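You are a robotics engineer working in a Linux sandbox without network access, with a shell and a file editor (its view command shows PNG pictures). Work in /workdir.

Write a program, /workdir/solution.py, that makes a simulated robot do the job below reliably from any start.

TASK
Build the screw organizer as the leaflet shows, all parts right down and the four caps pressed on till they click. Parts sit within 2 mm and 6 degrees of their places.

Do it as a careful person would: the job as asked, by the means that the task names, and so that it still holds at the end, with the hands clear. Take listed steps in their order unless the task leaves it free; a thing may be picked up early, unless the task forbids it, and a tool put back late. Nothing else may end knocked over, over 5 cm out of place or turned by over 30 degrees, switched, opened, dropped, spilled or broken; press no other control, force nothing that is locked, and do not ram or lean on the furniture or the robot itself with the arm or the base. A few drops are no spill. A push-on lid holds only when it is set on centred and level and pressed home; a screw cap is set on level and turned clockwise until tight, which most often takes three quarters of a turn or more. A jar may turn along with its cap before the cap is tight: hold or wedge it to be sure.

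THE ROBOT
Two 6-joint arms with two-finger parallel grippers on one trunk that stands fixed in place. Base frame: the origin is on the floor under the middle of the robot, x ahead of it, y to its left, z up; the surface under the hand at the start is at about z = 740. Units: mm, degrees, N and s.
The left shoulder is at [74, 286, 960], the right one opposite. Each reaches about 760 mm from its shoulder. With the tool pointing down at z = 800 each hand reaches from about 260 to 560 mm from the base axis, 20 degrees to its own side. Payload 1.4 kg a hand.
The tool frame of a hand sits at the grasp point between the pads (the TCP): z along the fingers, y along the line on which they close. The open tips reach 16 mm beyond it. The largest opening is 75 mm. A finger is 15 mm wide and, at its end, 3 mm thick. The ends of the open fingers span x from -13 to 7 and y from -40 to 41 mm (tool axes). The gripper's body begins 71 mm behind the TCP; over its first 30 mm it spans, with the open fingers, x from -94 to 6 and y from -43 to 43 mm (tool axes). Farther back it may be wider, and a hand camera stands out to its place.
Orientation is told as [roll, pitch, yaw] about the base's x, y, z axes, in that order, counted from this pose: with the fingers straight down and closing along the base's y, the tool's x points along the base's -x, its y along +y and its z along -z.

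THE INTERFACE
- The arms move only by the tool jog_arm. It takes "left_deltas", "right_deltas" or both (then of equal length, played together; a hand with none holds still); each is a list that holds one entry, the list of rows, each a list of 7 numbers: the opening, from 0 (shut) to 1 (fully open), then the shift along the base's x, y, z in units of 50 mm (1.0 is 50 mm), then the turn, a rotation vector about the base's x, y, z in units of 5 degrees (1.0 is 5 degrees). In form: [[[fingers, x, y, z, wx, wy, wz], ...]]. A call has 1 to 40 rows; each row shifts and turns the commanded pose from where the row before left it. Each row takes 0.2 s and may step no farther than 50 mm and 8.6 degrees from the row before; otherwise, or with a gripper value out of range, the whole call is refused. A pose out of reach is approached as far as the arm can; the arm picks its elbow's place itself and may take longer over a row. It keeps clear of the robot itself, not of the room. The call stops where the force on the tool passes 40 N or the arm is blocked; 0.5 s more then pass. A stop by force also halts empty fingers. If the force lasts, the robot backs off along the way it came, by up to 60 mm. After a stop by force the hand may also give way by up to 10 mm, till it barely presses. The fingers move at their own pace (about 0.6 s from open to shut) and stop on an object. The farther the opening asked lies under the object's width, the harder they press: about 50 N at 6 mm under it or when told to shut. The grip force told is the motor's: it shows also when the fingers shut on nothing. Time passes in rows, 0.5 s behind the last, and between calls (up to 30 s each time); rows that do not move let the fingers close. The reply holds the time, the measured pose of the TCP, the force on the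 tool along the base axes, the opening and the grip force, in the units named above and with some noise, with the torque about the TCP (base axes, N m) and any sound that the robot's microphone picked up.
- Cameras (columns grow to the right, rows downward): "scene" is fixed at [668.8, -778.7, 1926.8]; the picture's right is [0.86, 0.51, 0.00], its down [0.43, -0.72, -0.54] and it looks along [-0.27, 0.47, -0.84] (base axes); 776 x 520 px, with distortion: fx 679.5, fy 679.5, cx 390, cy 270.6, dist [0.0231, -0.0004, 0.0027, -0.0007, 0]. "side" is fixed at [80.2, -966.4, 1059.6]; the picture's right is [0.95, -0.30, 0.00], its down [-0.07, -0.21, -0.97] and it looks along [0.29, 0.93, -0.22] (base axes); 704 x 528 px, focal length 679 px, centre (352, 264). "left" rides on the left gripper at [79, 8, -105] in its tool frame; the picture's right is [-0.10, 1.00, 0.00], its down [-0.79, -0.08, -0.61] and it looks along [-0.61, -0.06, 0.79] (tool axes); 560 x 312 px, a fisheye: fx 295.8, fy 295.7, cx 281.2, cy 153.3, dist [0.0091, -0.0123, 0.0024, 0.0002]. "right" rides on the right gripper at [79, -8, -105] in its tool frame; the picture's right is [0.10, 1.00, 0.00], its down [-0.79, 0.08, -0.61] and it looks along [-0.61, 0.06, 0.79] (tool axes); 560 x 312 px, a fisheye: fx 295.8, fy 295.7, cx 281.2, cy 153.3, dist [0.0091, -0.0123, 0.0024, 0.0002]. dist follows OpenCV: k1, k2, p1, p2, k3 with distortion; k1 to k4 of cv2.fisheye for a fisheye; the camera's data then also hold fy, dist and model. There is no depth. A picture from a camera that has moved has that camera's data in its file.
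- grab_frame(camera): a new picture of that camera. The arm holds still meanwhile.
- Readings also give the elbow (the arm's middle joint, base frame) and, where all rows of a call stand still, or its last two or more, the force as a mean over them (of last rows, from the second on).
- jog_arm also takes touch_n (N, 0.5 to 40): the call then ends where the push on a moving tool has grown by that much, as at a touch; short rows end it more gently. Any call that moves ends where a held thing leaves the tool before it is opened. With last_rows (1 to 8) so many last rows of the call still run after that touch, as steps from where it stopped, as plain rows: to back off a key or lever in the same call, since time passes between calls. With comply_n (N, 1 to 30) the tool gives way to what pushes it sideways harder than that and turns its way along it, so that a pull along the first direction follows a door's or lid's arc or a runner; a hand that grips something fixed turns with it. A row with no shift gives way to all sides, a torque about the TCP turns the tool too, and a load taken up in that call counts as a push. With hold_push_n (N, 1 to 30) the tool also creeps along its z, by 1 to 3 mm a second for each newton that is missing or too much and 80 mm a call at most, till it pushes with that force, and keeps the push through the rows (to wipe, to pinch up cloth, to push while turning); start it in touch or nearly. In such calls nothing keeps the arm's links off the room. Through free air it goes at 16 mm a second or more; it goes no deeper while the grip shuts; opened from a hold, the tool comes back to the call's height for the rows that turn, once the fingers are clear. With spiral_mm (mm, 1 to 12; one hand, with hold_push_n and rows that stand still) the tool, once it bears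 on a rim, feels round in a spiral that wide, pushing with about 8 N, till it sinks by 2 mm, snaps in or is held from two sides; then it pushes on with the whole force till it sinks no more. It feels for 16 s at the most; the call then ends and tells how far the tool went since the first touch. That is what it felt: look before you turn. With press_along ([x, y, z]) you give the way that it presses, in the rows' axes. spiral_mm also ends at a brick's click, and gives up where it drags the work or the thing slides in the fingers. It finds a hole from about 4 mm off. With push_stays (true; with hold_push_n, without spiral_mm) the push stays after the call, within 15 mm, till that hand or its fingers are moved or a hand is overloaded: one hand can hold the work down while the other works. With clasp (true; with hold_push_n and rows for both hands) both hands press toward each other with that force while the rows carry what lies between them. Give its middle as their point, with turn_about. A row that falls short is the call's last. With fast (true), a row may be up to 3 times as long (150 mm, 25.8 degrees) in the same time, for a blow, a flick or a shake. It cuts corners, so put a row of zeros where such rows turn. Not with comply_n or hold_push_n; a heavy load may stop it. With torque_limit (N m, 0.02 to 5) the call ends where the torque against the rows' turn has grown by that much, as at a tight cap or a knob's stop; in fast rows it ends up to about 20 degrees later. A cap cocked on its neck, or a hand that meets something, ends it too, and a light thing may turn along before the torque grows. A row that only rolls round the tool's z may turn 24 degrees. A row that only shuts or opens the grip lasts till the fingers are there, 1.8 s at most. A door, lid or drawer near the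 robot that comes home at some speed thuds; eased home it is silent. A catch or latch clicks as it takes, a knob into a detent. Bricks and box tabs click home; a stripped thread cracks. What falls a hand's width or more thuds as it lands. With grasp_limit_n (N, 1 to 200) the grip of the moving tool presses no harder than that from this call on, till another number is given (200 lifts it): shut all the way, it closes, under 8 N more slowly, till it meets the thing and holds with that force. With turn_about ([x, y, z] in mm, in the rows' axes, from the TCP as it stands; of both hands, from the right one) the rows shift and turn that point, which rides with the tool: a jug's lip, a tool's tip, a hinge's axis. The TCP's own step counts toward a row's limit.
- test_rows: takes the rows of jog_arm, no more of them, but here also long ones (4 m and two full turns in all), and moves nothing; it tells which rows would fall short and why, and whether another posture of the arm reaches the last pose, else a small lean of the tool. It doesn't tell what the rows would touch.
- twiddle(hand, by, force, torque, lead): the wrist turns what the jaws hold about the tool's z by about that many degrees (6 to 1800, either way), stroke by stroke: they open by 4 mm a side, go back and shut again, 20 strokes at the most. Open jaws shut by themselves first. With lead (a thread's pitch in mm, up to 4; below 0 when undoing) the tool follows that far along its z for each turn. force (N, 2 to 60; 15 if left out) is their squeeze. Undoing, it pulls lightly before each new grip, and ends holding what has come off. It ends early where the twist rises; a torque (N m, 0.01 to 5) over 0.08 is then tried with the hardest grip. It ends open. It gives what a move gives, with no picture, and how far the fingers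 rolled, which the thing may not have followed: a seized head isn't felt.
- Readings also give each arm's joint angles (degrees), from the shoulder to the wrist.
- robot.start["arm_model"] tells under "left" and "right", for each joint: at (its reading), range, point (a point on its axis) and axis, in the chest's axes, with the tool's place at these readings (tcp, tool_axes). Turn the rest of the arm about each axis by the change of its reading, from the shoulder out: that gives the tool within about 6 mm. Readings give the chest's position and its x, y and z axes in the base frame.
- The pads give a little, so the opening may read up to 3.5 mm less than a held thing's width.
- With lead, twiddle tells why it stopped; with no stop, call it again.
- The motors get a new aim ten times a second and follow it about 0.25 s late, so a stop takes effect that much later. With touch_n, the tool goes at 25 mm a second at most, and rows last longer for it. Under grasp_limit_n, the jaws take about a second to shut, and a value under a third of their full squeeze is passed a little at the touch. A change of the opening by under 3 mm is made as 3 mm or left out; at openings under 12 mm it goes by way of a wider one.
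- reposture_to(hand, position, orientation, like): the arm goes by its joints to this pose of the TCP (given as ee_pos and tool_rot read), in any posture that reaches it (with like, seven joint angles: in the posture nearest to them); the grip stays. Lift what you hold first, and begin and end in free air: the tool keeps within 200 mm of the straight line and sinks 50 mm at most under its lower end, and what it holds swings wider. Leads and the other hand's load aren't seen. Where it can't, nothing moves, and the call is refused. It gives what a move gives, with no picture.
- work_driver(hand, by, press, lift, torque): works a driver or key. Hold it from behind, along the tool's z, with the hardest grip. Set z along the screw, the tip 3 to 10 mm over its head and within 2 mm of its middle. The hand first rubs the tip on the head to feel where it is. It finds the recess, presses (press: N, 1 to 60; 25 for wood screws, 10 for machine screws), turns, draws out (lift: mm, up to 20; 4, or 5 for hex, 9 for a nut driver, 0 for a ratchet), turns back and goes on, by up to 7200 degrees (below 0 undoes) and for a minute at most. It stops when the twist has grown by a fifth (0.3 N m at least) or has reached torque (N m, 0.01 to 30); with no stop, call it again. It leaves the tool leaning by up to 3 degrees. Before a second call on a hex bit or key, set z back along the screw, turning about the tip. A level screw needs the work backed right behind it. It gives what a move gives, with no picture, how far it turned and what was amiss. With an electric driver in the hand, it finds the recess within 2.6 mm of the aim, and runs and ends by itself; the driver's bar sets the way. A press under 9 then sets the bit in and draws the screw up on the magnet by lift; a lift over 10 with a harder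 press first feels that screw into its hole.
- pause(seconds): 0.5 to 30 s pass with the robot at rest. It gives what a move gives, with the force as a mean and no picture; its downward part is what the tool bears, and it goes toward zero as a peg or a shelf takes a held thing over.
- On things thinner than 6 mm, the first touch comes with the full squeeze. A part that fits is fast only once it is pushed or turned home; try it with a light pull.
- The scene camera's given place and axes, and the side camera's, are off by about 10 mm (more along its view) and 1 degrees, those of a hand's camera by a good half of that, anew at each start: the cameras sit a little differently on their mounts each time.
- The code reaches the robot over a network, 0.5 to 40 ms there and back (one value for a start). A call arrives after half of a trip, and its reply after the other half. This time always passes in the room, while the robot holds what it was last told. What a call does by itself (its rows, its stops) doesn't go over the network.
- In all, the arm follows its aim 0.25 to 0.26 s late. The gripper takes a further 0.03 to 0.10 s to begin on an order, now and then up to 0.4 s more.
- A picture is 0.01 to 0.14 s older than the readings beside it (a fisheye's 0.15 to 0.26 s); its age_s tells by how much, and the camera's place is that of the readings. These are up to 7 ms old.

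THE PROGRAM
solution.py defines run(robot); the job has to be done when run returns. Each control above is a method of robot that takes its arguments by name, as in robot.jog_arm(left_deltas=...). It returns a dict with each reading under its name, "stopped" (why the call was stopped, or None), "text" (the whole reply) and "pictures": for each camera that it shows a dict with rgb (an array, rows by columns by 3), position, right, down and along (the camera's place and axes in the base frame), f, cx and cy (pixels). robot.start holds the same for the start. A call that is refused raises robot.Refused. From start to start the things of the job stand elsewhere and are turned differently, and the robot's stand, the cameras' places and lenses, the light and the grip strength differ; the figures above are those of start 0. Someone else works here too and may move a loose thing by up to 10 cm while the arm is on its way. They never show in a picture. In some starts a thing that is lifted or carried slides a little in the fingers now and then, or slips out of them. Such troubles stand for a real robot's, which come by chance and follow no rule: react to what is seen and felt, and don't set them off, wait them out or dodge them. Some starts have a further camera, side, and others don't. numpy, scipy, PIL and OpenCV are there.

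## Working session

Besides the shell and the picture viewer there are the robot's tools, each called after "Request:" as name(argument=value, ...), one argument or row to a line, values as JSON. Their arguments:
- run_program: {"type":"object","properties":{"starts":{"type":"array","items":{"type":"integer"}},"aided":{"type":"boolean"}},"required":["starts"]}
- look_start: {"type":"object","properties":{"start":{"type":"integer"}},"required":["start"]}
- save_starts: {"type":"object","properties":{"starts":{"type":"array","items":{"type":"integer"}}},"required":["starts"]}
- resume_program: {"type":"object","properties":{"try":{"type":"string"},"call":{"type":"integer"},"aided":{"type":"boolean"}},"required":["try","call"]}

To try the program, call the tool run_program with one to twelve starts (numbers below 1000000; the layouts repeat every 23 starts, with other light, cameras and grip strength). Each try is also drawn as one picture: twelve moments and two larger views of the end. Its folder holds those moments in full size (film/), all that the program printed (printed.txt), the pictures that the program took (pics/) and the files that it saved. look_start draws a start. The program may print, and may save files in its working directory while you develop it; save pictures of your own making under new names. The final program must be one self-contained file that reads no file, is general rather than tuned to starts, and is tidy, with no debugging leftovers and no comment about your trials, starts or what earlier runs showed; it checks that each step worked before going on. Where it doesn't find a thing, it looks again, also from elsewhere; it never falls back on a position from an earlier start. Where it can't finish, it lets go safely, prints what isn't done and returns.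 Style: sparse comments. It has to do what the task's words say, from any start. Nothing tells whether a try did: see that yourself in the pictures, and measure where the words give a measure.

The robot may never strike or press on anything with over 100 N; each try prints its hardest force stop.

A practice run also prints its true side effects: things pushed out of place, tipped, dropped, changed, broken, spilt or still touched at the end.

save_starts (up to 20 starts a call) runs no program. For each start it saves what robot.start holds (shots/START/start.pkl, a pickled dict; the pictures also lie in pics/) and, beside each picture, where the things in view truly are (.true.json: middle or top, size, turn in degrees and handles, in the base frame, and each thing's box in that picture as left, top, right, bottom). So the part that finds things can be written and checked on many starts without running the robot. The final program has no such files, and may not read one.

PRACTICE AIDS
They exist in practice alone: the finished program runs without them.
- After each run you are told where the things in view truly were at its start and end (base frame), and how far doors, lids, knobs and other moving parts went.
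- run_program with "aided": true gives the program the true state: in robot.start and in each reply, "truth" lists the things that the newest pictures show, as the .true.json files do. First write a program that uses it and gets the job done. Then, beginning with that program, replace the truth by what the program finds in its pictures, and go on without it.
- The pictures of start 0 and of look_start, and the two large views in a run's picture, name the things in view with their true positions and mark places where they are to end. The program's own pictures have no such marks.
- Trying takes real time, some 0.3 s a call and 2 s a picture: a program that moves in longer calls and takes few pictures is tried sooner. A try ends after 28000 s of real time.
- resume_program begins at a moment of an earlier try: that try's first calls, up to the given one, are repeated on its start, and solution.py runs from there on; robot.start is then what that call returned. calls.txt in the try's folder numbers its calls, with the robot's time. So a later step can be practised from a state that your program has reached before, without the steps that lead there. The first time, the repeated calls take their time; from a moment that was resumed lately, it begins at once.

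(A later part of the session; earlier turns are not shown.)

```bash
        distance = norm(P - view.eye)
        slack = 0.5 + 5 * distance / view.f[0]
        own = (abs(depth - distance) < slack) & (body == owner)
        black = bodies[0].solid.adds[0].material == BLACK
        keep = own.any(0) & (depth > distance - slack).all(0) & ((material == BLACK).sum(0) == black)
        keep &= ~(own.all(0) & (soft | ((normal[0] * normal[1]).sum(1) > 0.9) & (colour[0] == colour[1]).all(1)))
        self.points, self.pixels, self.normals = P[keep], u[keep], n[keep]
        self.material, self.contrast = material[:, keep], (colour[1] - colour[0])[keep]
        self.sure = black | (norm(self.contrast) > 25) & (self.material != UNKNOWN).all(0)
        slope = np.stack([((view.project(self.points + 0.1 * a) - self.pixels) * self.normals).sum(1) * 10
                          for a in (X, Y, Z)], 1)
        self.J = np.hstack([slope, np.cross(self.points - pivot, slope)])
        self._search(view, reach)

    def _search(self, view, reach):
        s = np.arange(-reach - 2, reach + 2.01, 0.5)
        u, n = self.pixels[:, None], self.normals[:, None]
        line = u + s[:, None] * n
        profile = sum(sample(view.smooth, line + k * n[..., ::-1] * [1, -1]) for k in (-1.2, 0, 1.2)) / 3
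        step = profile[:, 3:] - profile[:, :-3]
        s = (s[3:] + s[:-3]) / 2
        r = np.where(self.sure[:, None], np.einsum('nsc,nc->ns', step, np.float32(unit(self.contrast))), norm(step))
        peak = (r[:, 1:-1] > r[:, :-2]) & (r[:, 1:-1] >= r[:, 2:]) & view.shows(line[:, 2:-3], 2)
        strength = np.where(peak, r[:, 1:-1], 0)
        best = np.argsort(-strength, 1)[:, :2 + int(reach) // 5]
        rows = np.arange(len(r))[:, None]
        a, b, c = r[rows, best], r[rows, best + 1], r[rows, best + 2]
        self.offset = s[best + 1] + np.clip(0.25 * (a - c) / np.minimum(a - 2 * b + c, -1e-6), -0.5, 0.5)
        strength = strength[rows, best]
        self.weight = np.clip((strength - 4) / (5 + 0.15 * norm(self.contrast)[:, None]), 0, 1)
        self.weight *= np.where(self.sure, 1, 0.5)[:, None] * np.sqrt(np.maximum(strength, 0) / np.maximum(strength[:, :1], 1))
        for material, k in zip(self.material, (-2.2, 2.2)):
            odds = view.odds(u + (self.offset[..., None] + k) * n)[rows[:, 0], :, material]
            self.weight *= np.where(material[:, None] == UNKNOWN, 1, np.minimum(0.3 + 3 * odds, 1))

    def match(self, d, sigma):
        """For a model shift d: each point's nearest picture edge and how far it is trusted."""
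        w = self.weight * np.exp(-0.5 * ((self.offset - (self.J @ d)[:, None]) / sigma) ** 2)
        total = w.sum(1)
        return (w * self.offset).sum(1) / (total + 1e-9), total / (total + 0.12)

    def support(self, ds, sigma):
        moved = np.float32(self.J @ ds.T)
        best = np.zeros_like(moved)
        for o, w in zip(np.float32(self.offset.T), np.float32(self.weight.T)):
            np.maximum(best, w[:, None] * np.maximum(1 - ((moved - o[:, None]) / (2 * sigma)) ** 2, 0), out=best)
        return best.sum(0)


def settle(outlines, prior, cov, sigmas, d):
    """Robust least squares for one pose change; returns it with the information from the edges."""
    pull = np.linalg.inv(cov)
    for sigma in sigmas:
        H, g = np.zeros((6, 6)), np.zeros(6)
        for o in outlines:
            target, w = o.match(d, sigma)
            w = w / (sigma ** 2 * max(1, len(w) / 200))
            H += o.J.T @ (o.J * w[:, None])
            g += o.J.T @ (w * target)
        d = np.linalg.solve(H + pull, g + pull @ prior)
    return d, H


class Fit:
    """A pose refined from the prior (T, cov). outline(T, reach) gives the edges; each stage is a reach in pixels."""

    def __init__(self, T, cov, outline, stages, tries=0):
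        prior = T
        if tries:
            T = nudge(T, self._rough(outline(T, stages[0]), cov, stages[0], tries))
            stages = stages[1:]
        for reach in stages:
            outlines = outline(T, reach)
            fine = max(reach / 10, 0.6)
            d, self.information = settle(outlines, gap(prior, T), cov,
                                         [*np.geomspace(max(reach / 2.5, 0.8), fine, 6), fine, fine], np.zeros(6))
            T = nudge(T, d)
        self.T = T
        self.cov = np.linalg.inv(self.information + np.linalg.inv(cov))
        found = np.concatenate([o.match(d, 0.8)[1] for o in outlines])
        sure = np.concatenate([o.sure for o in outlines])
        self.count, self.quality = sure.sum(), found[sure].sum() / (sure.sum() + 5)
        self.score = (found - np.where(sure, 0.45, 0.3)).sum()

    @staticmethod
    def _rough(outlines, cov, reach, tries):
        sigma = max(reach / 11, 1)
        ds = RANDOM.normal(size=(tries, 6)) @ np.linalg.cholesky(cov).T
        ds = ds[np.argsort(-sum(o.support(ds, sigma) for o in outlines))[:2 + tries // 200]]
        ds = np.array([settle(outlines, np.zeros(6), cov, sigma * np.geomspace(1.5, 0.5, 7), d)[0] for d in ds])
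        return ds[np.argmax(sum(o.support(ds, sigma / 2) for o in outlines))]


def fit_camera(view, cov, bodies, others, stages, tries=0):
    def outline(T, reach):
        view.T = T
        o = Outline(view, bodies, others, view.eye, reach, 3 + reach / 5)
        o.J = -o.J
        return [o]

    fit = Fit(view.T, cov, outline, stages, tries)
    view.T = fit.T
    return fit


def fit_part(solid, T, cov, views, others, stages, tries=0):
    def outline(T, reach):
        return [Outline(view, [Body(solid, T)], others, T[:3, 3], reach, 2 + reach / 8) for view in views]

    return Fit(T, cov, outline, stages, tries)
E
cat > src/d_arm.py <<'E'


# ---------------------------------------------------------------- arm kinematics

SHOULDER, UPPER, FORE, KINK, WRIST = 20.0, 264.0, 252.2, 13.76 * DEG, 74.0
TCP_IN_WRIST = np.array([44.0, 0, 166.2])
TABLE_HEIGHT = 740


class Chain:
    """Six joints: swing, shoulder, elbow, wrist pitch, wrist lean and tool roll (radians, robot's base frame)."""

    def __init__(self, model, chest, side):
        self.root = np.array([*np.add(model['point'][0], chest)[:2], model['point'][1][2] + chest[2]])
        self.sign, self.zero = np.array([side, 1, 1, 1, side, side]), np.array([0, 0, 0, 0, 90, 0])
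        ends = (np.delete(np.array(model['range']), 2, 0).T - self.zero) * self.sign * DEG
        self.low, self.high = ends.min(0), ends.max(0)
        self.low[4], self.high[4] = -84 * DEG, 84 * DEG

    def links(self, q, stretch=np.zeros(6)):
        """Frames of the upper arm, the forearm, the wrist and the tool."""
        a, b, c, d, e, f = np.moveaxis(np.asarray(q) / DEG, -1, 0)
        upper = pose(self.root) @ turn(Z, a) @ shift(X, SHOULDER + stretch[..., 0]) @ turn(Y, b)
        fore = upper @ shift(Z, UPPER + stretch[..., 1]) @ turn(Y, c - KINK / DEG)
        wrist = fore @ shift(Z, FORE + stretch[..., 2]) @ turn(Y, d + KINK / DEG) @ pose(WRIST * Z + stretch[..., 3:])
        return upper, fore, wrist, wrist @ turn(X, e) @ turn(Z, f) @ pose(TCP_IN_WRIST)

    def tool(self, q):
        return self.links(q)[3]

    def solve(self, T):
        R = T[..., :3, :3]
        w = T[..., :3, 3] - R @ TCP_IN_WRIST - self.root
        swing = np.arctan2(w[..., 1], w[..., 0])
        c, s = np.cos(swing)[..., None], np.sin(swing)[..., None]
        out, across, up = c * R[..., 0, :] + s * R[..., 1, :], c * R[..., 1, :] - s * R[..., 0, :], R[..., 2, :]
        pitch = np.arctan2(out[..., 2], up[..., 2]) % (2 * np.pi)
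        r, z = norm(w[..., :2]) - SHOULDER - WRIST * np.sin(pitch), w[..., 2] - WRIST * np.cos(pitch)
        bend = np.arccos(np.clip((r * r + z * z - UPPER ** 2 - FORE ** 2) / (2 * UPPER * FORE), -1, 1))
        shoulder = np.arctan2(r, z) - np.arctan2(FORE * np.sin(bend), UPPER + FORE * np.cos(bend))
        return np.stack([swing, shoulder, bend + KINK, pitch - shoulder - bend - KINK,
                         -np.arcsin(np.clip(across[..., 2], -1, 1)), np.arctan2(across[..., 0], across[..., 1])], -1)

    def room(self, q):
        """Degrees left to the nearest joint limit or to a nearly straight elbow."""
        return np.minimum(np.minimum(q - self.low, self.high - q).min(-1), (q[..., 2] - KINK - 10 * DEG) / 2) / DEG

    @staticmethod
    def load(q):
        """About what gravity puts on each joint, in N m."""
        pitch = q[..., 1:4].sum(-1)
        wrist = np.sin(pitch) * (1.05 + 0.71 * np.cos(q[..., 4]))
        elbow = wrist + 5.7 * np.sin(q[..., 1] + q[..., 2] - KINK)
        none = np.zeros_like(pitch)
        return np.stack([none, elbow + 9.45 * np.sin(q[..., 1]), elbow, wrist, 0.71 * np.sin(q[..., 4]) * np.cos(pitch), none], -1)


def read_pose(reply, hand):
    T = pose(reply[hand + '_ee_pos'])
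    T[:3, :3] = Rotation.from_euler('xyz', reply[hand + '_tool_rot'], degrees=True).as_matrix() * [-1, 1, -1]
    return T


class Calibration:
    """A Kalman filter for all that sets the true arm off from its readings, fed by its own camera.

    The rows of x: the stand, joint zeros, sag, play taken up by gravity, link lengths, the camera's mount,
    and joint errors that hold only near the present posture.
    """
    UNITS = np.array([[1] * 3 + [DEG] * 3] + [[DEG] * 6] * 3 + [[1] * 6, [1] * 3 + [DEG] * 3, [DEG] * 6])
    MEAN = UNITS * [[0, 0, 0, 0, -.6, 0], [0] * 6, [0, .055, .025, .08, .02, 0], [0, 0, 0, .16, .14, 0]] if False else None

    def __init__(self, chain, mount):
        self.chain, self.nominal_mount = chain, mount
        self.kit = pose([450, 0, TABLE_HEIGHT])
        lengths, angles = np.ones(6), np.full(6, DEG)
        both = np.r_[lengths[:3], angles[:3]]
        self.x = np.array([both * [0, 0, 0, 0, -.6, 0], 0 * angles, angles * [0, .055, .025, .08, .02, 0],
                           angles * [0, 0, 0, .16, .14, 0], 0 * lengths, 0 * both, 0 * angles])
        self.sd = np.array([both * [20, 20, 3, .4, .6, 1.2], angles * [.01, .7, .7, 2.2, 2.2, 2.6],
                            angles * [0, .03, .03, .08, .06, 0], angles * [0, 0, 0, .08, .08, 0], lengths,
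                            both * [6, 6, 7, .6, .6, .7], angles * [.04, .03, .03, .08, .1, .06]])
        self.P = np.diag(self.sd.ravel() ** 2)

    def _offsets(self, q, x):
        load = self.chain.load(q)
        return x[..., 1, :] + x[..., 2, :] * load + x[..., 3, :] * np.tanh(5 * load) + x[..., 6, :]

    def _stand(self, x):
        root = pose(self.chain.root)
        return inv(self.kit) @ nudge(root, x[..., 0, :]) @ inv(root)

    def links(self, q, x=None):
        x = self.x if x is None else x
        stand = self._stand(x)
        return [stand @ T for T in self.chain.links(q + self._offsets(q, x), x[..., 4, :])]

    def tool(self, q):
        return self.links(q)[3]

    def mount(self, x=None):
        return nudge(self.nominal_mount, (self.x if x is None else x)[..., 5, :])

    def rough(self, T):
        """Joint angles for tool poses, good to a millimetre or two."""
        q = self.chain.solve(inv(self._stand(self.x)) @ T)
        return q - self._offsets(q, self.x)

    def solve(self, T):
        aim, q = T, self.rough(T)
        for _ in range(3):
            aim = nudge(aim, gap(T, self.tool(q)))
            q = self.rough(aim)
        return q

    def predict(self, measure):
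        """A pose as a function of the state: its value, covariance and Jacobian."""
        steps = np.maximum(self.sd.ravel(), 1e-6) * 1e-3
        poses = measure(self.x + np.vstack([0 * steps, np.diag(steps)]).reshape(-1, *self.x.shape))
        J = (gap(poses[1:], poses[0]) / steps[:, None]).T
        cov = J @ self.P @ J.T
        return poses[0], cov + np.diag(np.diag(cov)) * 0.05 ** 2 + spread(0.12, 0.02), J

    def update(self, T, cov, J, fit):
        pull = np.linalg.inv(cov)
        gain = self.P @ J.T @ pull
        self.x = self.x + (gain @ gap(fit.T, T)).reshape(self.x.shape)
        self.P = self.P - gain @ (cov - fit.cov) @ gain.T
        self.P = (self.P + self.P.T) / 2

    def drift(self, travel):
        keep = np.ones_like(self.x)
        keep[6] = 0.9 * np.exp(-abs(travel) / (8 * DEG))
        self.x = self.x * keep
        keep = keep.ravel()
        self.P = self.P * np.outer(keep, keep) + np.diag((1 - keep ** 2) * self.sd.ravel() ** 2)


# ---------------------------------------------------------------- driving one arm

PLAY = np.array([.18, .07, .035, .05, .1, .08]) * DEG
FRICTION = np.array([.42, .2, .9, .78, .78, .75]) * DEG
FRICTION_PER_LOAD = np.array([0, .115, 0, 0, 0, 0]) * DEG
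LAG = np.array([.06, .06, .06, .18, .14, .14])
STIFFNESS = np.array([80, 80, 80, 10, 10, 10])
ROW_S, ROW_MM, ROW_DEG = 0.2, 48, 8.3


class Arm:
    """Joint-space control through jog_arm, with the aim set past the joints' friction and play.

    read is what the motors tell, q the links' angles behind the play, aim what was commanded, and way the
    direction in which each joint last moved.
    """

    def __init__(self, robot, hand):
        start = robot.start
        self.robot, self.hand, self.side = robot, hand, 1 if hand == 'left' else -1
        self.chain = Chain(start['arm_model'][hand], start['chest position'], -self.side)
        self.lens = View(start['pictures'][hand])
        self.model = Calibration(self.chain, inv(read_pose(start, hand)) @ self.lens.told)
        self.read = self.chain.solve(read_pose(start, hand))
        self.q, self.aim, self.way = self.read.copy(), self.read.copy(), np.zeros(6)
        self.usual = np.tile([0, .2, .12, .05, 0, 0], (2, 1)) * DEG
        self.local = np.zeros((2, 6))
        self.opening = self.asked = start[hand + '_opening']
        self.part = self.grip = self.width = self.other = None
        self.text, self.stopped = '', None

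    @property
    def tool(self):
        return self.model.tool(self.q)

    def bodies(self):
        links = self.model.links(self.q)
        return gripper(links[3], self.opening, FINGER_SEEN) + [Body(s, T) for s, T in zip(LINKS, links)]

    def points(self, q, opening):
        """Points on the fingers, on the rest of the hand with the wrist, and on the arm, at postures q."""
        upper, fore, wrist, tool = self.model.links(q)
        return (move(tool, finger_points(opening)),
                np.concatenate([move(tool, PALM.skin(16)), move(wrist, LINKS[2].skin(24))], -2),
                np.concatenate([move(upper, LINKS[0].skin(36)), move(fore, LINKS[1].skin(36))], -2))

    def jacobian(self):
        poses = self.model.tool(self.q + np.vstack([np.zeros(6), np.eye(6) * 1e-4]))
        return gap(poses[1:], poses[0]).T / 1e-4

    def take(self, read, path=()):
        """Takes a new reading, reached by way of the given motor angles."""
        before = self.q
        for row in [*path, read]:
            self.q = np.clip(self.q, row - PLAY, row + PLAY)
        self.read = read
        if len(path):
            self.model.drift(self.q - before)
        if self.part is not None:
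            self.part.T = self.tool @ self.grip

    def _band(self, q):
        return FRICTION + FRICTION_PER_LOAD * abs(self.chain.load(q))

    def _lead(self, q, way):
        """How far the aim must lie beyond the motor's angle for a joint to arrive at q going that way."""
        side, joints = (way > 0).astype(int), np.arange(6)
        near = np.exp(-abs(q - self.q) / (3 * DEG))
        return way * self._band(q) + self.usual[side, joints] + near * self.local[side, joints]

    def _learn(self, before, asked):
        side, joints = (self.way > 0).astype(int), np.arange(6)
        moved = (self.read - before) * self.way
        lead = self.aim - self.read - self.way * self._band(self.read)
        self.local *= np.exp(-abs(moved) / (3 * DEG))
        self.usual[side, joints] += np.where(moved > 1.5 * DEG, 0.15, 0) * (lead - self.usual[side, joints])
        lead += self.way * np.where(moved < 0.25 * np.minimum(asked, 0.2 * DEG), 0.05 * DEG, 0)
        self.local[side, joints] = np.where(asked > 0, lead - self.usual[side, joints], self.local[side, joints])

    def send(self, aims, **options):
        """Commands a list of joint aims, one to a row, splitting rows that are too long."""
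        rows, last = [], self.aim
        for aim in aims:
            mm, degrees = apart(self.chain.tool(aim), self.chain.tool(last))
            n = int(max(mm / ROW_MM, degrees / ROW_DEG)) + 1
            rows += list(last + np.outer(np.arange(1, n + 1) / n, aim - last))
            last = aim
        self.text, self.stopped = '', None
        for k in range(0, len(rows), 40):
            poses = self.chain.tool(np.array([self.aim] + rows[k:k + 40]))
            steps = gap(poses[1:], poses[:-1]) / np.repeat([50, 5 * DEG], 3)
            deltas = [[[float(self.asked / FULL_OPEN), *step] for step in steps.tolist()]]
            reply = self.robot.jog_arm(**{self.hand + '_deltas': deltas}, **options)
            self.aim = rows[k:k + 40][-1]
            self.text += reply['text']
            self.opening = reply[self.hand + '_opening']
            if reply['stopped'] or 'short' in reply['text']:
                self.stopped = reply['stopped'] or 'fell short'
                reply = self._resume(reply)
                break
        self.other.opening = reply[self.other.hand + '_opening']
        self.other.take(self.other.chain.solve(read_pose(reply, self.other.hand)))
        return self.chain.solve(read_pose(reply, self.hand))

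    def _resume(self, reply):
        """After a stop the robot's aim is no longer the one that was sent: it is set to where the hand is."""
        self.aim, self.way = self.chain.solve(read_pose(reply, self.hand)), np.zeros(6)
        try:
            return self.robot.reposture_to(hand=self.hand, position=list(map(float, reply[self.hand + '_ee_pos'])),
                                           orientation=list(map(float, reply[self.hand + '_tool_rot'])))
        except self.robot.Refused:
            return reply

    def follow(self, path, hold=1, free=True, force=(0, 0, 0), **options):
        """Moves the links along joint angles, one to a row. With force, the aim also presses the tool that way."""
        path = np.asarray(path)
        steps = np.diff(np.vstack([self.q, path]), axis=0)
        ways, way = [], self.way
        for coming in np.cumsum(steps[::-1], 0)[::-1] if len(path) == 1 else steps:
            way = np.where(abs(coming) > 1e-5, np.sign(coming), way)
            ways.append(way)
        ways = np.array(ways)
        idle = abs(path - self.q).max(0) <= 1e-5
        motors = np.where(idle, self.read, path + ways * PLAY)
        press = self.jacobian()[:3].T @ force / 1000 / STIFFNESS
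        aims = motors + self._lead(path, ways) + press + LAG / ROW_S * np.vstack([steps[1:] + steps[:-1], 0 * steps[:1]]) / 2
        ready = self.q + ways[0] * PLAY + self._lead(self.q, ways[0]) - ways[0] * 0.1 * DEG
        aims = np.vstack([ready] * int((ways[0] != self.way).any()) + [aims] + [aims[-1]] * hold)
        aims = np.clip(np.where(idle & (not np.any(force)), self.aim, aims), self.chain.low + 0.01, self.chain.high - 0.01)
        before = self.read
        read = self.send(aims, **options)
        if not self.stopped:
            self.way = ways[-1]
        planned = motors[-1] - before
        whole = (abs(motors - before).max(0) > DEG) & (not self.stopped) & free
        self.take(read, np.where(whole, motors + read - motors[-1], read))
        if free and not self.stopped:
            self._learn(before, np.where(idle, 0, abs(planned)))
        return not self.stopped

    def travel(self, waypoints, hold=1, **options):
        """A smooth move through joint waypoints."""
        dense = interpolate([self.q, *waypoints], 1.0)
        tool = self.chain.tool(dense)
        mm, degrees = apart(tool[1:], tool[:-1])
        rows = np.r_[0, np.cumsum(np.max([mm / 40, degrees / 7.5, abs(np.diff(dense, axis=0)).max(1) / (9 * DEG)], 0))]
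        return self.follow(resample(dense, rows, ease(int(rows[-1] + 2.5)) * rows[-1]), hold, **options)

    def line(self, T, speed=50, hold=1, **options):
        """A straight move of the tool to the pose T."""
        d = gap(T, self.tool)
        n = int(max(norm(d[:3]) / speed, norm(d[3:]) / DEG / 15) / ROW_S + 2.5)
        return self.follow(self.model.solve(nudge(self.tool, np.outer(ease(n), d))), hold, **options)

    def trim(self, T, points, tolerance, tries=5):
        """Small corrections until the points, given in the tool's frame, lie where the pose T has them."""
        for attempt in range(tries + 1):
            tool, J = self.tool, self.jacobian()
            here = move(tool, points)
            error = move(T, points) - here
            if norm(error).max() < tolerance or attempt == tries or self.stopped and attempt:
                return norm(error).max()
            A = J[:3] + np.cross(J[3:].T, (here - tool[:3, 3])[:, None]).transpose(0, 2, 1)
            A = np.vstack([A.reshape(-1, 6) / np.sqrt(len(points)), 12 * J[3:]])
            b = np.r_[error.ravel() / np.sqrt(len(points)), 12 * gap(T, tool)[3:]]
            options = []
            for use in grid(*[(0, 1)] * 6)[1:]:
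                step = np.linalg.solve((A * use).T @ (A * use) + np.eye(6), (A * use).T @ b)
                doubt = norm(A.T) * use * np.where(np.sign(step) == self.way, 0.02, 0.05) * DEG
                options.append((norm(A @ step - b) ** 2 + doubt @ doubt, step))
            self.follow([self.q + min(options, key=lambda option: option[0])[1]], 2)

    def set_fingers(self, opening, rows=2):
        self.asked = float(np.clip(opening, 0, FULL_OPEN))
        self.take(self.send([self.aim] * rows))


def ease(n):
    """Fractions of a move at the ends of n rows, slow at the start and slower at the end."""
    speed = np.minimum(np.minimum((np.arange(n) + 1) / 2, (np.arange(n, 0, -1) - 0.4) / 2.6), 1)
    return np.cumsum(speed) / speed.sum()


def resample(path, marks, at):
    return np.stack([np.interp(at, marks, column) for column in np.transpose(path)], 1)


def interpolate(waypoints, degrees):
    lengths = abs(np.diff(waypoints, axis=0)).max(1) / DEG + 1e-6
    marks = np.r_[0, np.cumsum(lengths)]
    return resample(waypoints, marks, np.union1d(np.arange(0, marks[-1], degrees), marks))
E
python - <<'E'
s=open('/workdir/src/d_arm.py').read()
a=s.index("    UNITS = np.array"); b=s.index("    def __init__(self, chain, mount)")
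s=s[:a]+"\n"+s[b:]
s=s.replace("        for coming in np.cumsum(steps[::-1], 0)[::-1] if len(path) == 1 else steps:\n            way = np.where(abs(coming) > 1e-5, np.sign(coming), way)","        for step in steps:\n            way = np.where(abs(step) > 1e-5, np.sign(step), way)")
open('/workdir/src/d_arm.py','w').write(s)
E
```

```text
(no output)
```

```bash
cd /workdir && ls && wc -l src/*
```

```text
crops.py
dev0.py
exp1.py
exp1fits.pkl
fits.pkl
kitpar.py
mounts.pkl
old
par.pkl
pics
runs
shots
solution.py
src
start0
t1.py
t10.py
t11.py
t12.py
t13.py
t14.py
t15.py
t16.py
t17.py
t18.py
t2.py
t3.py
t4.py
t5.py
t6.py
t7.py
t8.py
t9.py
t_rect.py
tools.py
v
  255 src/a_geom.py
  127 src/b_models.py
  235 src/c_vision.py
  327 src/d_arm.py
  944 total
```

```bash
cd /workdir && cat src/a_geom.py src/b_models.py
```

```text
"""Builds the screw organizer in the leaflet's order: posts, long dividers, cross dividers, walls, caps.

Positions are in the kit's frame: its origin lies on the table under the middle of the base, with z up.
"""
import functools
import itertools

import cv2
import numpy as np
from scipy.spatial import ConvexHull, cKDTree
from scipy.spatial.transform import Rotation

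cv2.setNumThreads(1)

DEG = np.pi / 180
X, Y, Z = np.eye(3)
SIGNS = (-1, 1)
RANDOM = np.random.default_rng(0)


# ---------------------------------------------------------------- poses

def norm(v, **kw):
    return np.sqrt(np.square(v).sum(-1, **kw))


def unit(v):
    return v / (norm(v, keepdims=True) + 1e-12)


def pose(p=(0, 0, 0), w=(0, 0, 0)):
    """4x4 pose(s) from position(s) and rotation vector(s)."""
    p, w = np.broadcast_arrays(np.asarray(p, float), np.asarray(w, float))
    T = np.zeros(p.shape[:-1] + (4, 4))
    T[..., :3, :3] = Rotation.from_rotvec(np.array(w).reshape(-1, 3)).as_matrix().reshape(p.shape + (3,))
    T[..., :3, 3] = p
    T[..., 3, 3] = 1
    return T


def shift(axis, mm):
    return pose(np.multiply.outer(mm, axis))


def turn(axis, degrees):
    return pose(w=np.multiply.outer(np.asarray(degrees) * DEG, axis))


def frame(y, z, p):
    """Pose(s) at p with the given z axis and the y axis nearest to y."""
    y, z, p = np.broadcast_arrays(y, unit(np.asarray(z, float)), p)
    x = unit(np.cross(y, z))
    T = pose(p)
    T[..., :3, :3] = np.stack([x, np.cross(z, x), z], -1)
    return T


def inv(T):
    out = np.zeros_like(T)
    out[..., :3, :3] = np.swapaxes(T[..., :3, :3], -1, -2)
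    out[..., :3, 3] = -np.einsum('...ij,...j->...i', out[..., :3, :3], T[..., :3, 3])
    out[..., 3, 3] = 1
    return out


def move(T, points):
    return points @ np.swapaxes(T[..., :3, :3], -1, -2) + (T[:3, 3] if T.ndim == 2 else T[..., None, :3, 3])


def gap(A, B):
    """Shift and rotation vector that take pose B to pose A, in the outer axes."""
    R = A[..., :3, :3] @ np.swapaxes(B[..., :3, :3], -1, -2)
    w = Rotation.from_matrix(R.reshape(-1, 3, 3)).as_rotvec().reshape(R.shape[:-1])
    return np.concatenate([A[..., :3, 3] - B[..., :3, 3], w], -1)


def nudge(T, d):
    """The inverse of gap: T shifted by d[:3] and turned about its own origin by d[3:]."""
    d = np.asarray(d, float)
    out = pose(w=d[..., 3:]) @ T
    out[..., :3, 3] = T[..., :3, 3] + d[..., :3]
    return out


def apart(A, B):
    d = gap(A, B)
    return norm(d[..., :3]), norm(d[..., 3:]) / DEG


def spread(mm, degrees, T=np.eye(4)):
    """Covariance of a pose change, from its standard deviations in the axes of T."""
    R = np.kron(np.eye(2), T[:3, :3])
    return R * np.r_[np.broadcast_to(mm, 3), np.broadcast_to(degrees, 3) * DEG] ** 2 @ R.T


def grid(*axes):
    return np.stack(np.meshgrid(*axes, indexing='ij'), -1).reshape(-1, len(axes)).astype(float)


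def products(A, B):
    return (A[:, None] @ B[None]).reshape(-1, 4, 4)


# ---------------------------------------------------------------- solids

TABLE, MAT, PINE, CHERRY, WALNUT, BLACK, UNKNOWN = range(7)
TABLE_TOP = np.array([[-200, -430], [175, 440]])


class Piece:
    """A convex piece of a solid; a cut one is taken out of the others."""

    def __init__(self, corners, material, cut=False, round_side=False):
        self.corners = np.array(corners, float)
        self.material, self.cut, self.round_side = material, cut, round_side
        hull = ConvexHull(self.corners)
        _, first, face = np.unique(np.round(hull.equations, 4) + 0.0, axis=0, return_index=True, return_inverse=True)
        face = face.ravel()
        self.normals, self.offsets = hull.equations[first, :3], -hull.equations[first, 3]
        self.triangles, self.facing = self.corners[hull.simplices], hull.equations[:, :3]
        self.lines = sorted({tuple(sorted(np.delete(hull.simplices[i], k))) for i in range(len(face)) for k in range(3)
                             if face[hull.neighbors[i, k]] != face[i]})

    def holds(self, points, margin=0):
        return (points @ self.normals.T < self.offsets + margin).all(-1)

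    def span(self, origin, rays):
        """Where the rays enter and leave the piece, and through which faces."""
        rate = self.normals.astype(np.float32) @ rays.T
        rate[rate == 0] = 1e-12
        t = (self.offsets - self.normals @ origin).astype(np.float32)[:, None] / rate
        near, far = np.where(rate < 0, t, -np.inf), np.where(rate > 0, t, np.inf)
        return near.max(0), far.min(0), near, far


def box(xs, ys, zs, material, cut=False):
    return Piece(list(itertools.product(xs, ys, zs)), material, cut)


def rod(x, y, radius, zs, material, cut=False):
    n = 32 if radius > 8 else 16
    radius /= 1 - (np.pi / n) ** 2 / 3
    ring = [(x + radius * np.cos(a), y + radius * np.sin(a)) for a in np.arange(n) * 2 * np.pi / n]
    return Piece([(*c, z) for c in ring for z in zs], material, cut, True)


def span(half, centre=0):
    return centre - half, centre + half


class Solid:
    def __init__(self, *pieces):
        self.adds = [p for p in pieces if not p.cut]
        self.cuts = [p for p in pieces if p.cut]
        self.corners = np.vstack([p.corners for p in self.adds])
        self.low, self.high = self.corners.min(0), self.corners.max(0)
        self.centre, self.radius = (self.low + self.high) / 2, norm(self.high - self.low) / 2

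    def holds(self, points, margin=0):
        inside = np.any([p.holds(points, margin) for p in self.adds], 0)
        for p in self.cuts:
            inside &= ~p.holds(points, -margin)
        return inside

    @functools.lru_cache(None)
    def skin(self, step):
        """Points about a step apart all over the solid, corners first."""
        points = [self.corners]
        for a, b, c in np.vstack([p.triangles for p in self.adds]):
            n = int(max(norm(b - a), norm(c - a), norm(c - b)) / step * 1.5) + 2
            u = grid(*[np.linspace(0, 1, n)] * 2)
            points.append(a + u[u.sum(1) < 1.001] @ np.array([b - a, c - a]))
        points = np.vstack(points)
        return points[np.unique(np.round(points / step), axis=0, return_index=True)[1]]

    @functools.lru_cache(None)
    def patches(self, count):
        """Points that share out the first piece's surface evenly, with their area vectors."""
        piece = self.adds[0]
        a, b, c = piece.triangles.transpose(1, 0, 2)
        area = norm(np.cross(b - a, c - a)) / 2
        k = np.arange(count) + 0.5
        i = np.searchsorted(np.cumsum(area), k / count * area.sum())
        u, v = np.sqrt(k * 0.7548777 % 1)[:, None], (k * 0.5698403 % 1)[:, None]
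        return a[i] + u * (b[i] - a[i] + v * (c[i] - b[i])), piece.facing[i] * area.sum() / count

    def edges(self):
        """A point for each millimetre of true edge: position, direction, rank for thinning, and if on a round side."""
        points, ways, soft = [], [], []
        for piece in self.adds + self.cuts:
            for a, b in piece.corners[np.array(piece.lines)]:
                n = max(1, int(round(norm(b - a))))
                points.append(a + np.outer((np.arange(n) + 0.5) / n, b - a))
                ways.append(np.tile(unit(b - a), (n, 1)))
                soft.append(np.full(n, piece.round_side and abs(unit(b - a)[2]) > 0.9))
        points, ways, soft = np.vstack(points), np.vstack(ways), np.concatenate(soft)
        u = unit(np.cross(ways, np.where(abs(ways[:, 2:]) > 0.9, X, Z)))
        v = np.cross(ways, u)
        count = sum(self.holds(points + 0.2 * (np.cos(a) * u + np.sin(a) * v)).astype(int)
                    for a in (np.arange(8) + 0.5) * np.pi / 4)
        keep = (count % 4 != 0) | soft | (self.adds[0].material == BLACK)
        rank = np.arange(len(points)) * 0.6180339887 % 1
        return points[keep], ways[keep], rank[keep], soft[keep]

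    def cast(self, origin, rays):
        """Depth of the first hit of each ray, its material, its normal and whether it lies in a recess."""
        n = len(rays)
        depth, material = np.full(n, np.inf, np.float32), np.zeros(n, int)
        normal, recess = np.zeros((n, 3), np.float32), np.zeros(n, bool)
        cuts = None
        for piece in self.adds:
            t, end, near, _ = piece.span(origin, rays)
            i = np.flatnonzero((t < end) & (t > 0) & (t < depth))
            if not len(i):
                continue
            t, end, face, deep = t[i], end[i], piece.normals[near[:, i].argmax(0)], np.zeros(len(i), bool)
            if cuts is None:
                cuts = [p.span(origin, rays) for p in self.cuts]
            for p, (t0, t1, _, far) in zip(self.cuts, cuts):
                k = np.flatnonzero((t0[i] <= t + 0.01) & (t < t1[i]))
                t[k], face[k], deep[k] = t1[i[k]], -p.normals[far[:, i[k]].argmin(0)], True
            ok = (t < end - 0.01) & (t < depth[i])
            i = i[ok]
            depth[i], material[i], normal[i], recess[i] = t[ok], piece.material, face[ok], deep[ok]
        return depth, material, normal, recess


class Body:
    def __init__(self, solid, T=np.eye(4)):
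        self.solid, self.T = solid, T


class Hits:
    """What a bundle of rays from one point meets first among some bodies and the table."""

    def __init__(self, bodies, origin, rays):
        n = len(rays)
        self.depth = np.where(rays[:, 2] < -1e-3, -origin[2] / np.minimum(rays[:, 2], -1e-3), 1e5)
        spot = origin[:2] + rays[:, :2] * self.depth[:, None]
        self.material = np.where(((spot > TABLE_TOP[0]) & (spot < TABLE_TOP[1])).all(1), TABLE, UNKNOWN)
        self.normal = np.tile(Z, (n, 1))
        self.recess, self.body = np.zeros(n, bool), np.full(n, -1)
        for k, body in enumerate(bodies):
            to = move(body.T, body.solid.centre) - origin
            excess = to @ to - body.solid.radius ** 2
            i = np.flatnonzero(rays @ to > np.sqrt(excess)) if excess > 0 else np.arange(n)
            if not len(i):
                continue
            R = body.T[:3, :3]
            depth, material, normal, recess = body.solid.cast((origin - body.T[:3, 3]) @ R, np.float32(rays[i] @ R))
            ok = depth < self.depth[i]
            i = i[ok]
            self.depth[i], self.material[i], self.recess[i], self.body[i] = depth[ok], material[ok], recess[ok], k
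            self.normal[i] = normal[ok] @ R.T


# ---------------------------------------------------------------- the gripper, in its tool frame

def finger(sign, *sections):
    """A finger with its pad at y = 0, from cross-sections (z, x from, x to, y from, y to)."""
    rings = [[(x, sign * y, z) for x in (x0, x1) for y in (y0, y1)] for z, x0, x1, y0, y1 in sections]
    return Solid(*[Piece(a + b, BLACK) for a, b in zip(rings, rings[1:])])


FULL_OPEN = 75
FINGER_SEEN = {s: finger(s, (12.7, -5.7, 7.15, -0.4, 1.85), (-14.85, -31.2, 7.95, 0.85, 6.4),
                         (-55.1, -61.7, 8.45, 2.4, 22.65), (-62, -61.7, 8.45, 2.4, 22.65)) for s in SIGNS}
FINGER = {s: finger(s, (16, -6, 6, 0, 3), (-15, -33, 8, 0, 6.5), (-40, -62, 8, 2, 17), (-49, -94, 8, 2, 21),
                    (-64, -94, 8, 2, 23)) for s in SIGNS}
PALM = Solid(box((-96, 8), span(50), (-86, -64), BLACK), box((-97, -14), span(31), (-104, -86), BLACK),
             box((-75, -14), span(31), (-195, -104), BLACK), box((-14, 70), span(15), (-131, -113), BLACK),
             box((70, 102), span(22), (-136, -103), BLACK))
LINKS = (Solid(box(span(38), span(38), (-20, 290), UNKNOWN)), Solid(box(span(36), span(34), (-20, 270), UNKNOWN)),
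         Solid(box((-95, -28), span(33), span(33), BLACK), box((-85, 34), span(36), (-105, -30), BLACK)))


def gripper(T, opening, fingers=FINGER):
    return [Body(fingers[s], T @ shift(Y, s * opening / 2)) for s in SIGNS] + [Body(PALM, T)]


def finger_points(opening):
    """Points on both fingers, for one opening or several."""
    return np.concatenate([FINGER[s].skin(6) + np.multiply.outer(s * opening / 2, Y)[..., None, :] for s in SIGNS], -2)


# ---------------------------------------------------------------- the kit

MAT_Z, BASE_Z, GROOVE_Z = 9, 27, 23
STOCK = (-87, -29, 29, 87)
CORNERS = ((-70, -100), (70, -100), (70, 100), (-70, 100))
GROOVE_X, NOTCH_Y, RACK_Y, HOLDER_Y = 22.5, 33.2, 310, 168


def fixed_kit():
    def block(xs, ys, top, *cuts):
        return Body(Solid(box(xs, ys, (MAT_Z, top), PINE), *cuts))

    bodies = [Body(Solid(box(span(114.8), span(415), (0, MAT_Z), MAT))),
              block(span(87.8), span(117.8), BASE_Z,
                    *[box(span(7.45, x), span(7.45, y), (BASE_Z - 13, BASE_Z), PINE, True) for x, y in CORNERS],
                    *[box(span(3.8, s * GROOVE_X), span(96.5), (GROOVE_Z, BASE_Z), PINE, True) for s in SIGNS]),
              block(span(103.7), span(17.8, HOLDER_Y), 22,
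                    *[box(span(8.1, x), span(8.1, HOLDER_Y), (MAT_Z, 22), PINE, True) for x in STOCK]),
              block(span(103.7), span(15, -HOLDER_Y), 19,
                    *[rod(x, -HOLDER_Y, 4.5, (MAT_Z, 19), PINE, True) for x in STOCK])]
    for s in SIGNS:
        bodies += [block(span(5, s * 95), span(49.2), 16.2), block(span(39.3), span(5, s * 125), 16.2)]
        for y in (RACK_Y + s * 45, -RACK_Y + s * 54):
            bodies.append(block(span(99.8), span(6.8, y), 22.8,
                                *[box(span(4.2, x), span(6.8, y), (MAT_Z, 22.8), PINE, True) for x in STOCK]))
    return bodies


KIT = fixed_kit()


class Kind:
    """A kind of part. twins are the turns that leave it looking the same; entry is how deep it goes in."""

    def __init__(self, name, solid, twins, sites, entry, keys, pinches, stock=()):
        self.name, self.solid, self.twins, self.entry, self.pinches = name, solid, twins, entry, pinches
        self.material = solid.adds[0].material
        self.sites = [pose(p) @ turn(Z, yaw) for p, yaw in sites]
        self.keys = np.array(keys, float)
        self.stock = [pose([x, y, MAT_Z - solid.low[2]]) @ turn(Z, 90) for x, y in stock]

    def grasps(self):
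        """Tool poses in the part's frame, the part's width between the pads, and a cost for a weak hold."""
        pad = np.insert(grid(np.arange(-29, 7, 2), np.arange(-13, 16, 2)), 1, 0, 1)
        pad = pad[FINGER[1].holds(pad + 0.5 * Y)]
        found = []
        for axis, width, anchors, backs in self.pinches:
            ways = move(turn(axis, np.arange(0, 360, 15)), np.roll(axis, 1)[None])[:, 0]
            G = np.array([(way, anchor - back * way) for anchor in anchors for way in ways for back in backs])
            G = frame(axis, G[:, 0], G[:, 1])
            area = np.min([self.solid.holds(move(G, pad + s * (width / 2 - 0.5) * Y)).sum(1) for s in SIGNS], 0) * 4
            ok = (area >= 30) & (move(inv(G), self.solid.corners)[..., 2].min(1) > -52)
            cost = 25 / area[ok] + (norm(G[ok, :2, 3]) / 70) ** 2
            found.append((G[ok], np.full(ok.sum(), float(width)), cost))
        return [np.concatenate(column) for column in zip(*found)]


def panel(name, material, length, height, notches, sites, entry, stock):
    a, h = length / 2, height / 2
    solid = Solid(box(span(a), span(3), span(h), material),
                  *[box(span(3.85, x), span(3), zs, material, True) for x, zs in notches])
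    along = np.linspace(10 - a, a - 10, int(length / 12))
    rim = np.vstack([grid(along, [0], (8 - h, h - 8)), grid((8 - a, a - 8), [0], (-8, 8))])
    twins = turn(Z, (0, 180)) if notches else products(turn(Z, (0, 180)), turn(X, (0, 180)))
    return Kind(name, solid, twins, sites, entry, grid(span(a), [0], [-h]),
                [(Y, 6, rim, (0, 6))] + [(s * Z, height, grid(along[1::2], [0], [0]), (13.7, 16)) for s in SIGNS], stock)


POST = Kind('corner post',
            Solid(box(span(12), span(12), (-23, 35), WALNUT), box(span(7), span(7), (-35, -23), WALNUT),
                  box((6, 12), span(3.5), (-23, 35), WALNUT, True), box(span(3.5), (6, 12), (-23, 35), WALNUT, True),
                  rod(0, 0, 4, (23, 35), WALNUT, True)),
            turn(Z, [0]), [((x, y, BASE_Z + 23), 90 * k) for k, (x, y) in enumerate(CORNERS)], 12,
            grid(span(7), span(7), [-35]),
            [(axis, 24, grid([0], [0], (24, 12, 0, -12)), (0, 7)) for axis in (X, Y, -X, -Y)])
LONG_DIVIDER = panel('long divider', CHERRY, 191, 56, [(s * NOTCH_Y, (1.5, 28)) for s in SIGNS],
                     [((s * GROOVE_X, 0, GROOVE_Z + 28), 90) for s in SIGNS], 4, [(x, -RACK_Y) for x in STOCK[2:]])
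CROSS_DIVIDER = panel('cross divider', CHERRY, 131, 52, [(s * GROOVE_X, (-26, 1)) for s in SIGNS],
                      [((0, s * NOTCH_Y, BASE_Z + 26), 0) for s in SIGNS], 52, [(x, -RACK_Y) for x in STOCK[:2]])
LONG_WALL = panel('long wall', PINE, 187, 57, [], [((s * 70, 0, BASE_Z + 28.5), 90) for s in SIGNS], 58,
                  [(x, RACK_Y) for x in STOCK[2:]])
SHORT_WALL = panel('short wall', PINE, 127, 57, [], [((0, s * 100, BASE_Z + 28.5), 0) for s in SIGNS], 58,
                   [(x, RACK_Y) for x in STOCK[:2]])
CAP = Kind('cap', Solid(rod(0, 0, 15, span(5.5), WALNUT), rod(0, 0, 3.6, (-15.5, -5.5), PINE)),
           turn(Z, np.arange(0, 360, 15)), [((x, y, BASE_Z + 58 + 5.5), 0) for x, y in CORNERS], 10,
           grid(span(2), span(2), [-15.5]), [(s * Y, 30, [np.zeros(3)], (4, 8, 12)) for s in SIGNS])
ORDER = (POST, LONG_DIVIDER, CROSS_DIVIDER, LONG_WALL, SHORT_WALL, CAP)


class Part(Body):
    """One loose part. T is None while it is not known where it is; site is its place once it is set in."""

    def __init__(self, kind, T=None):
        super().__init__(kind.solid, T)
        self.kind, self.site, self.fails = kind, None, 0
```

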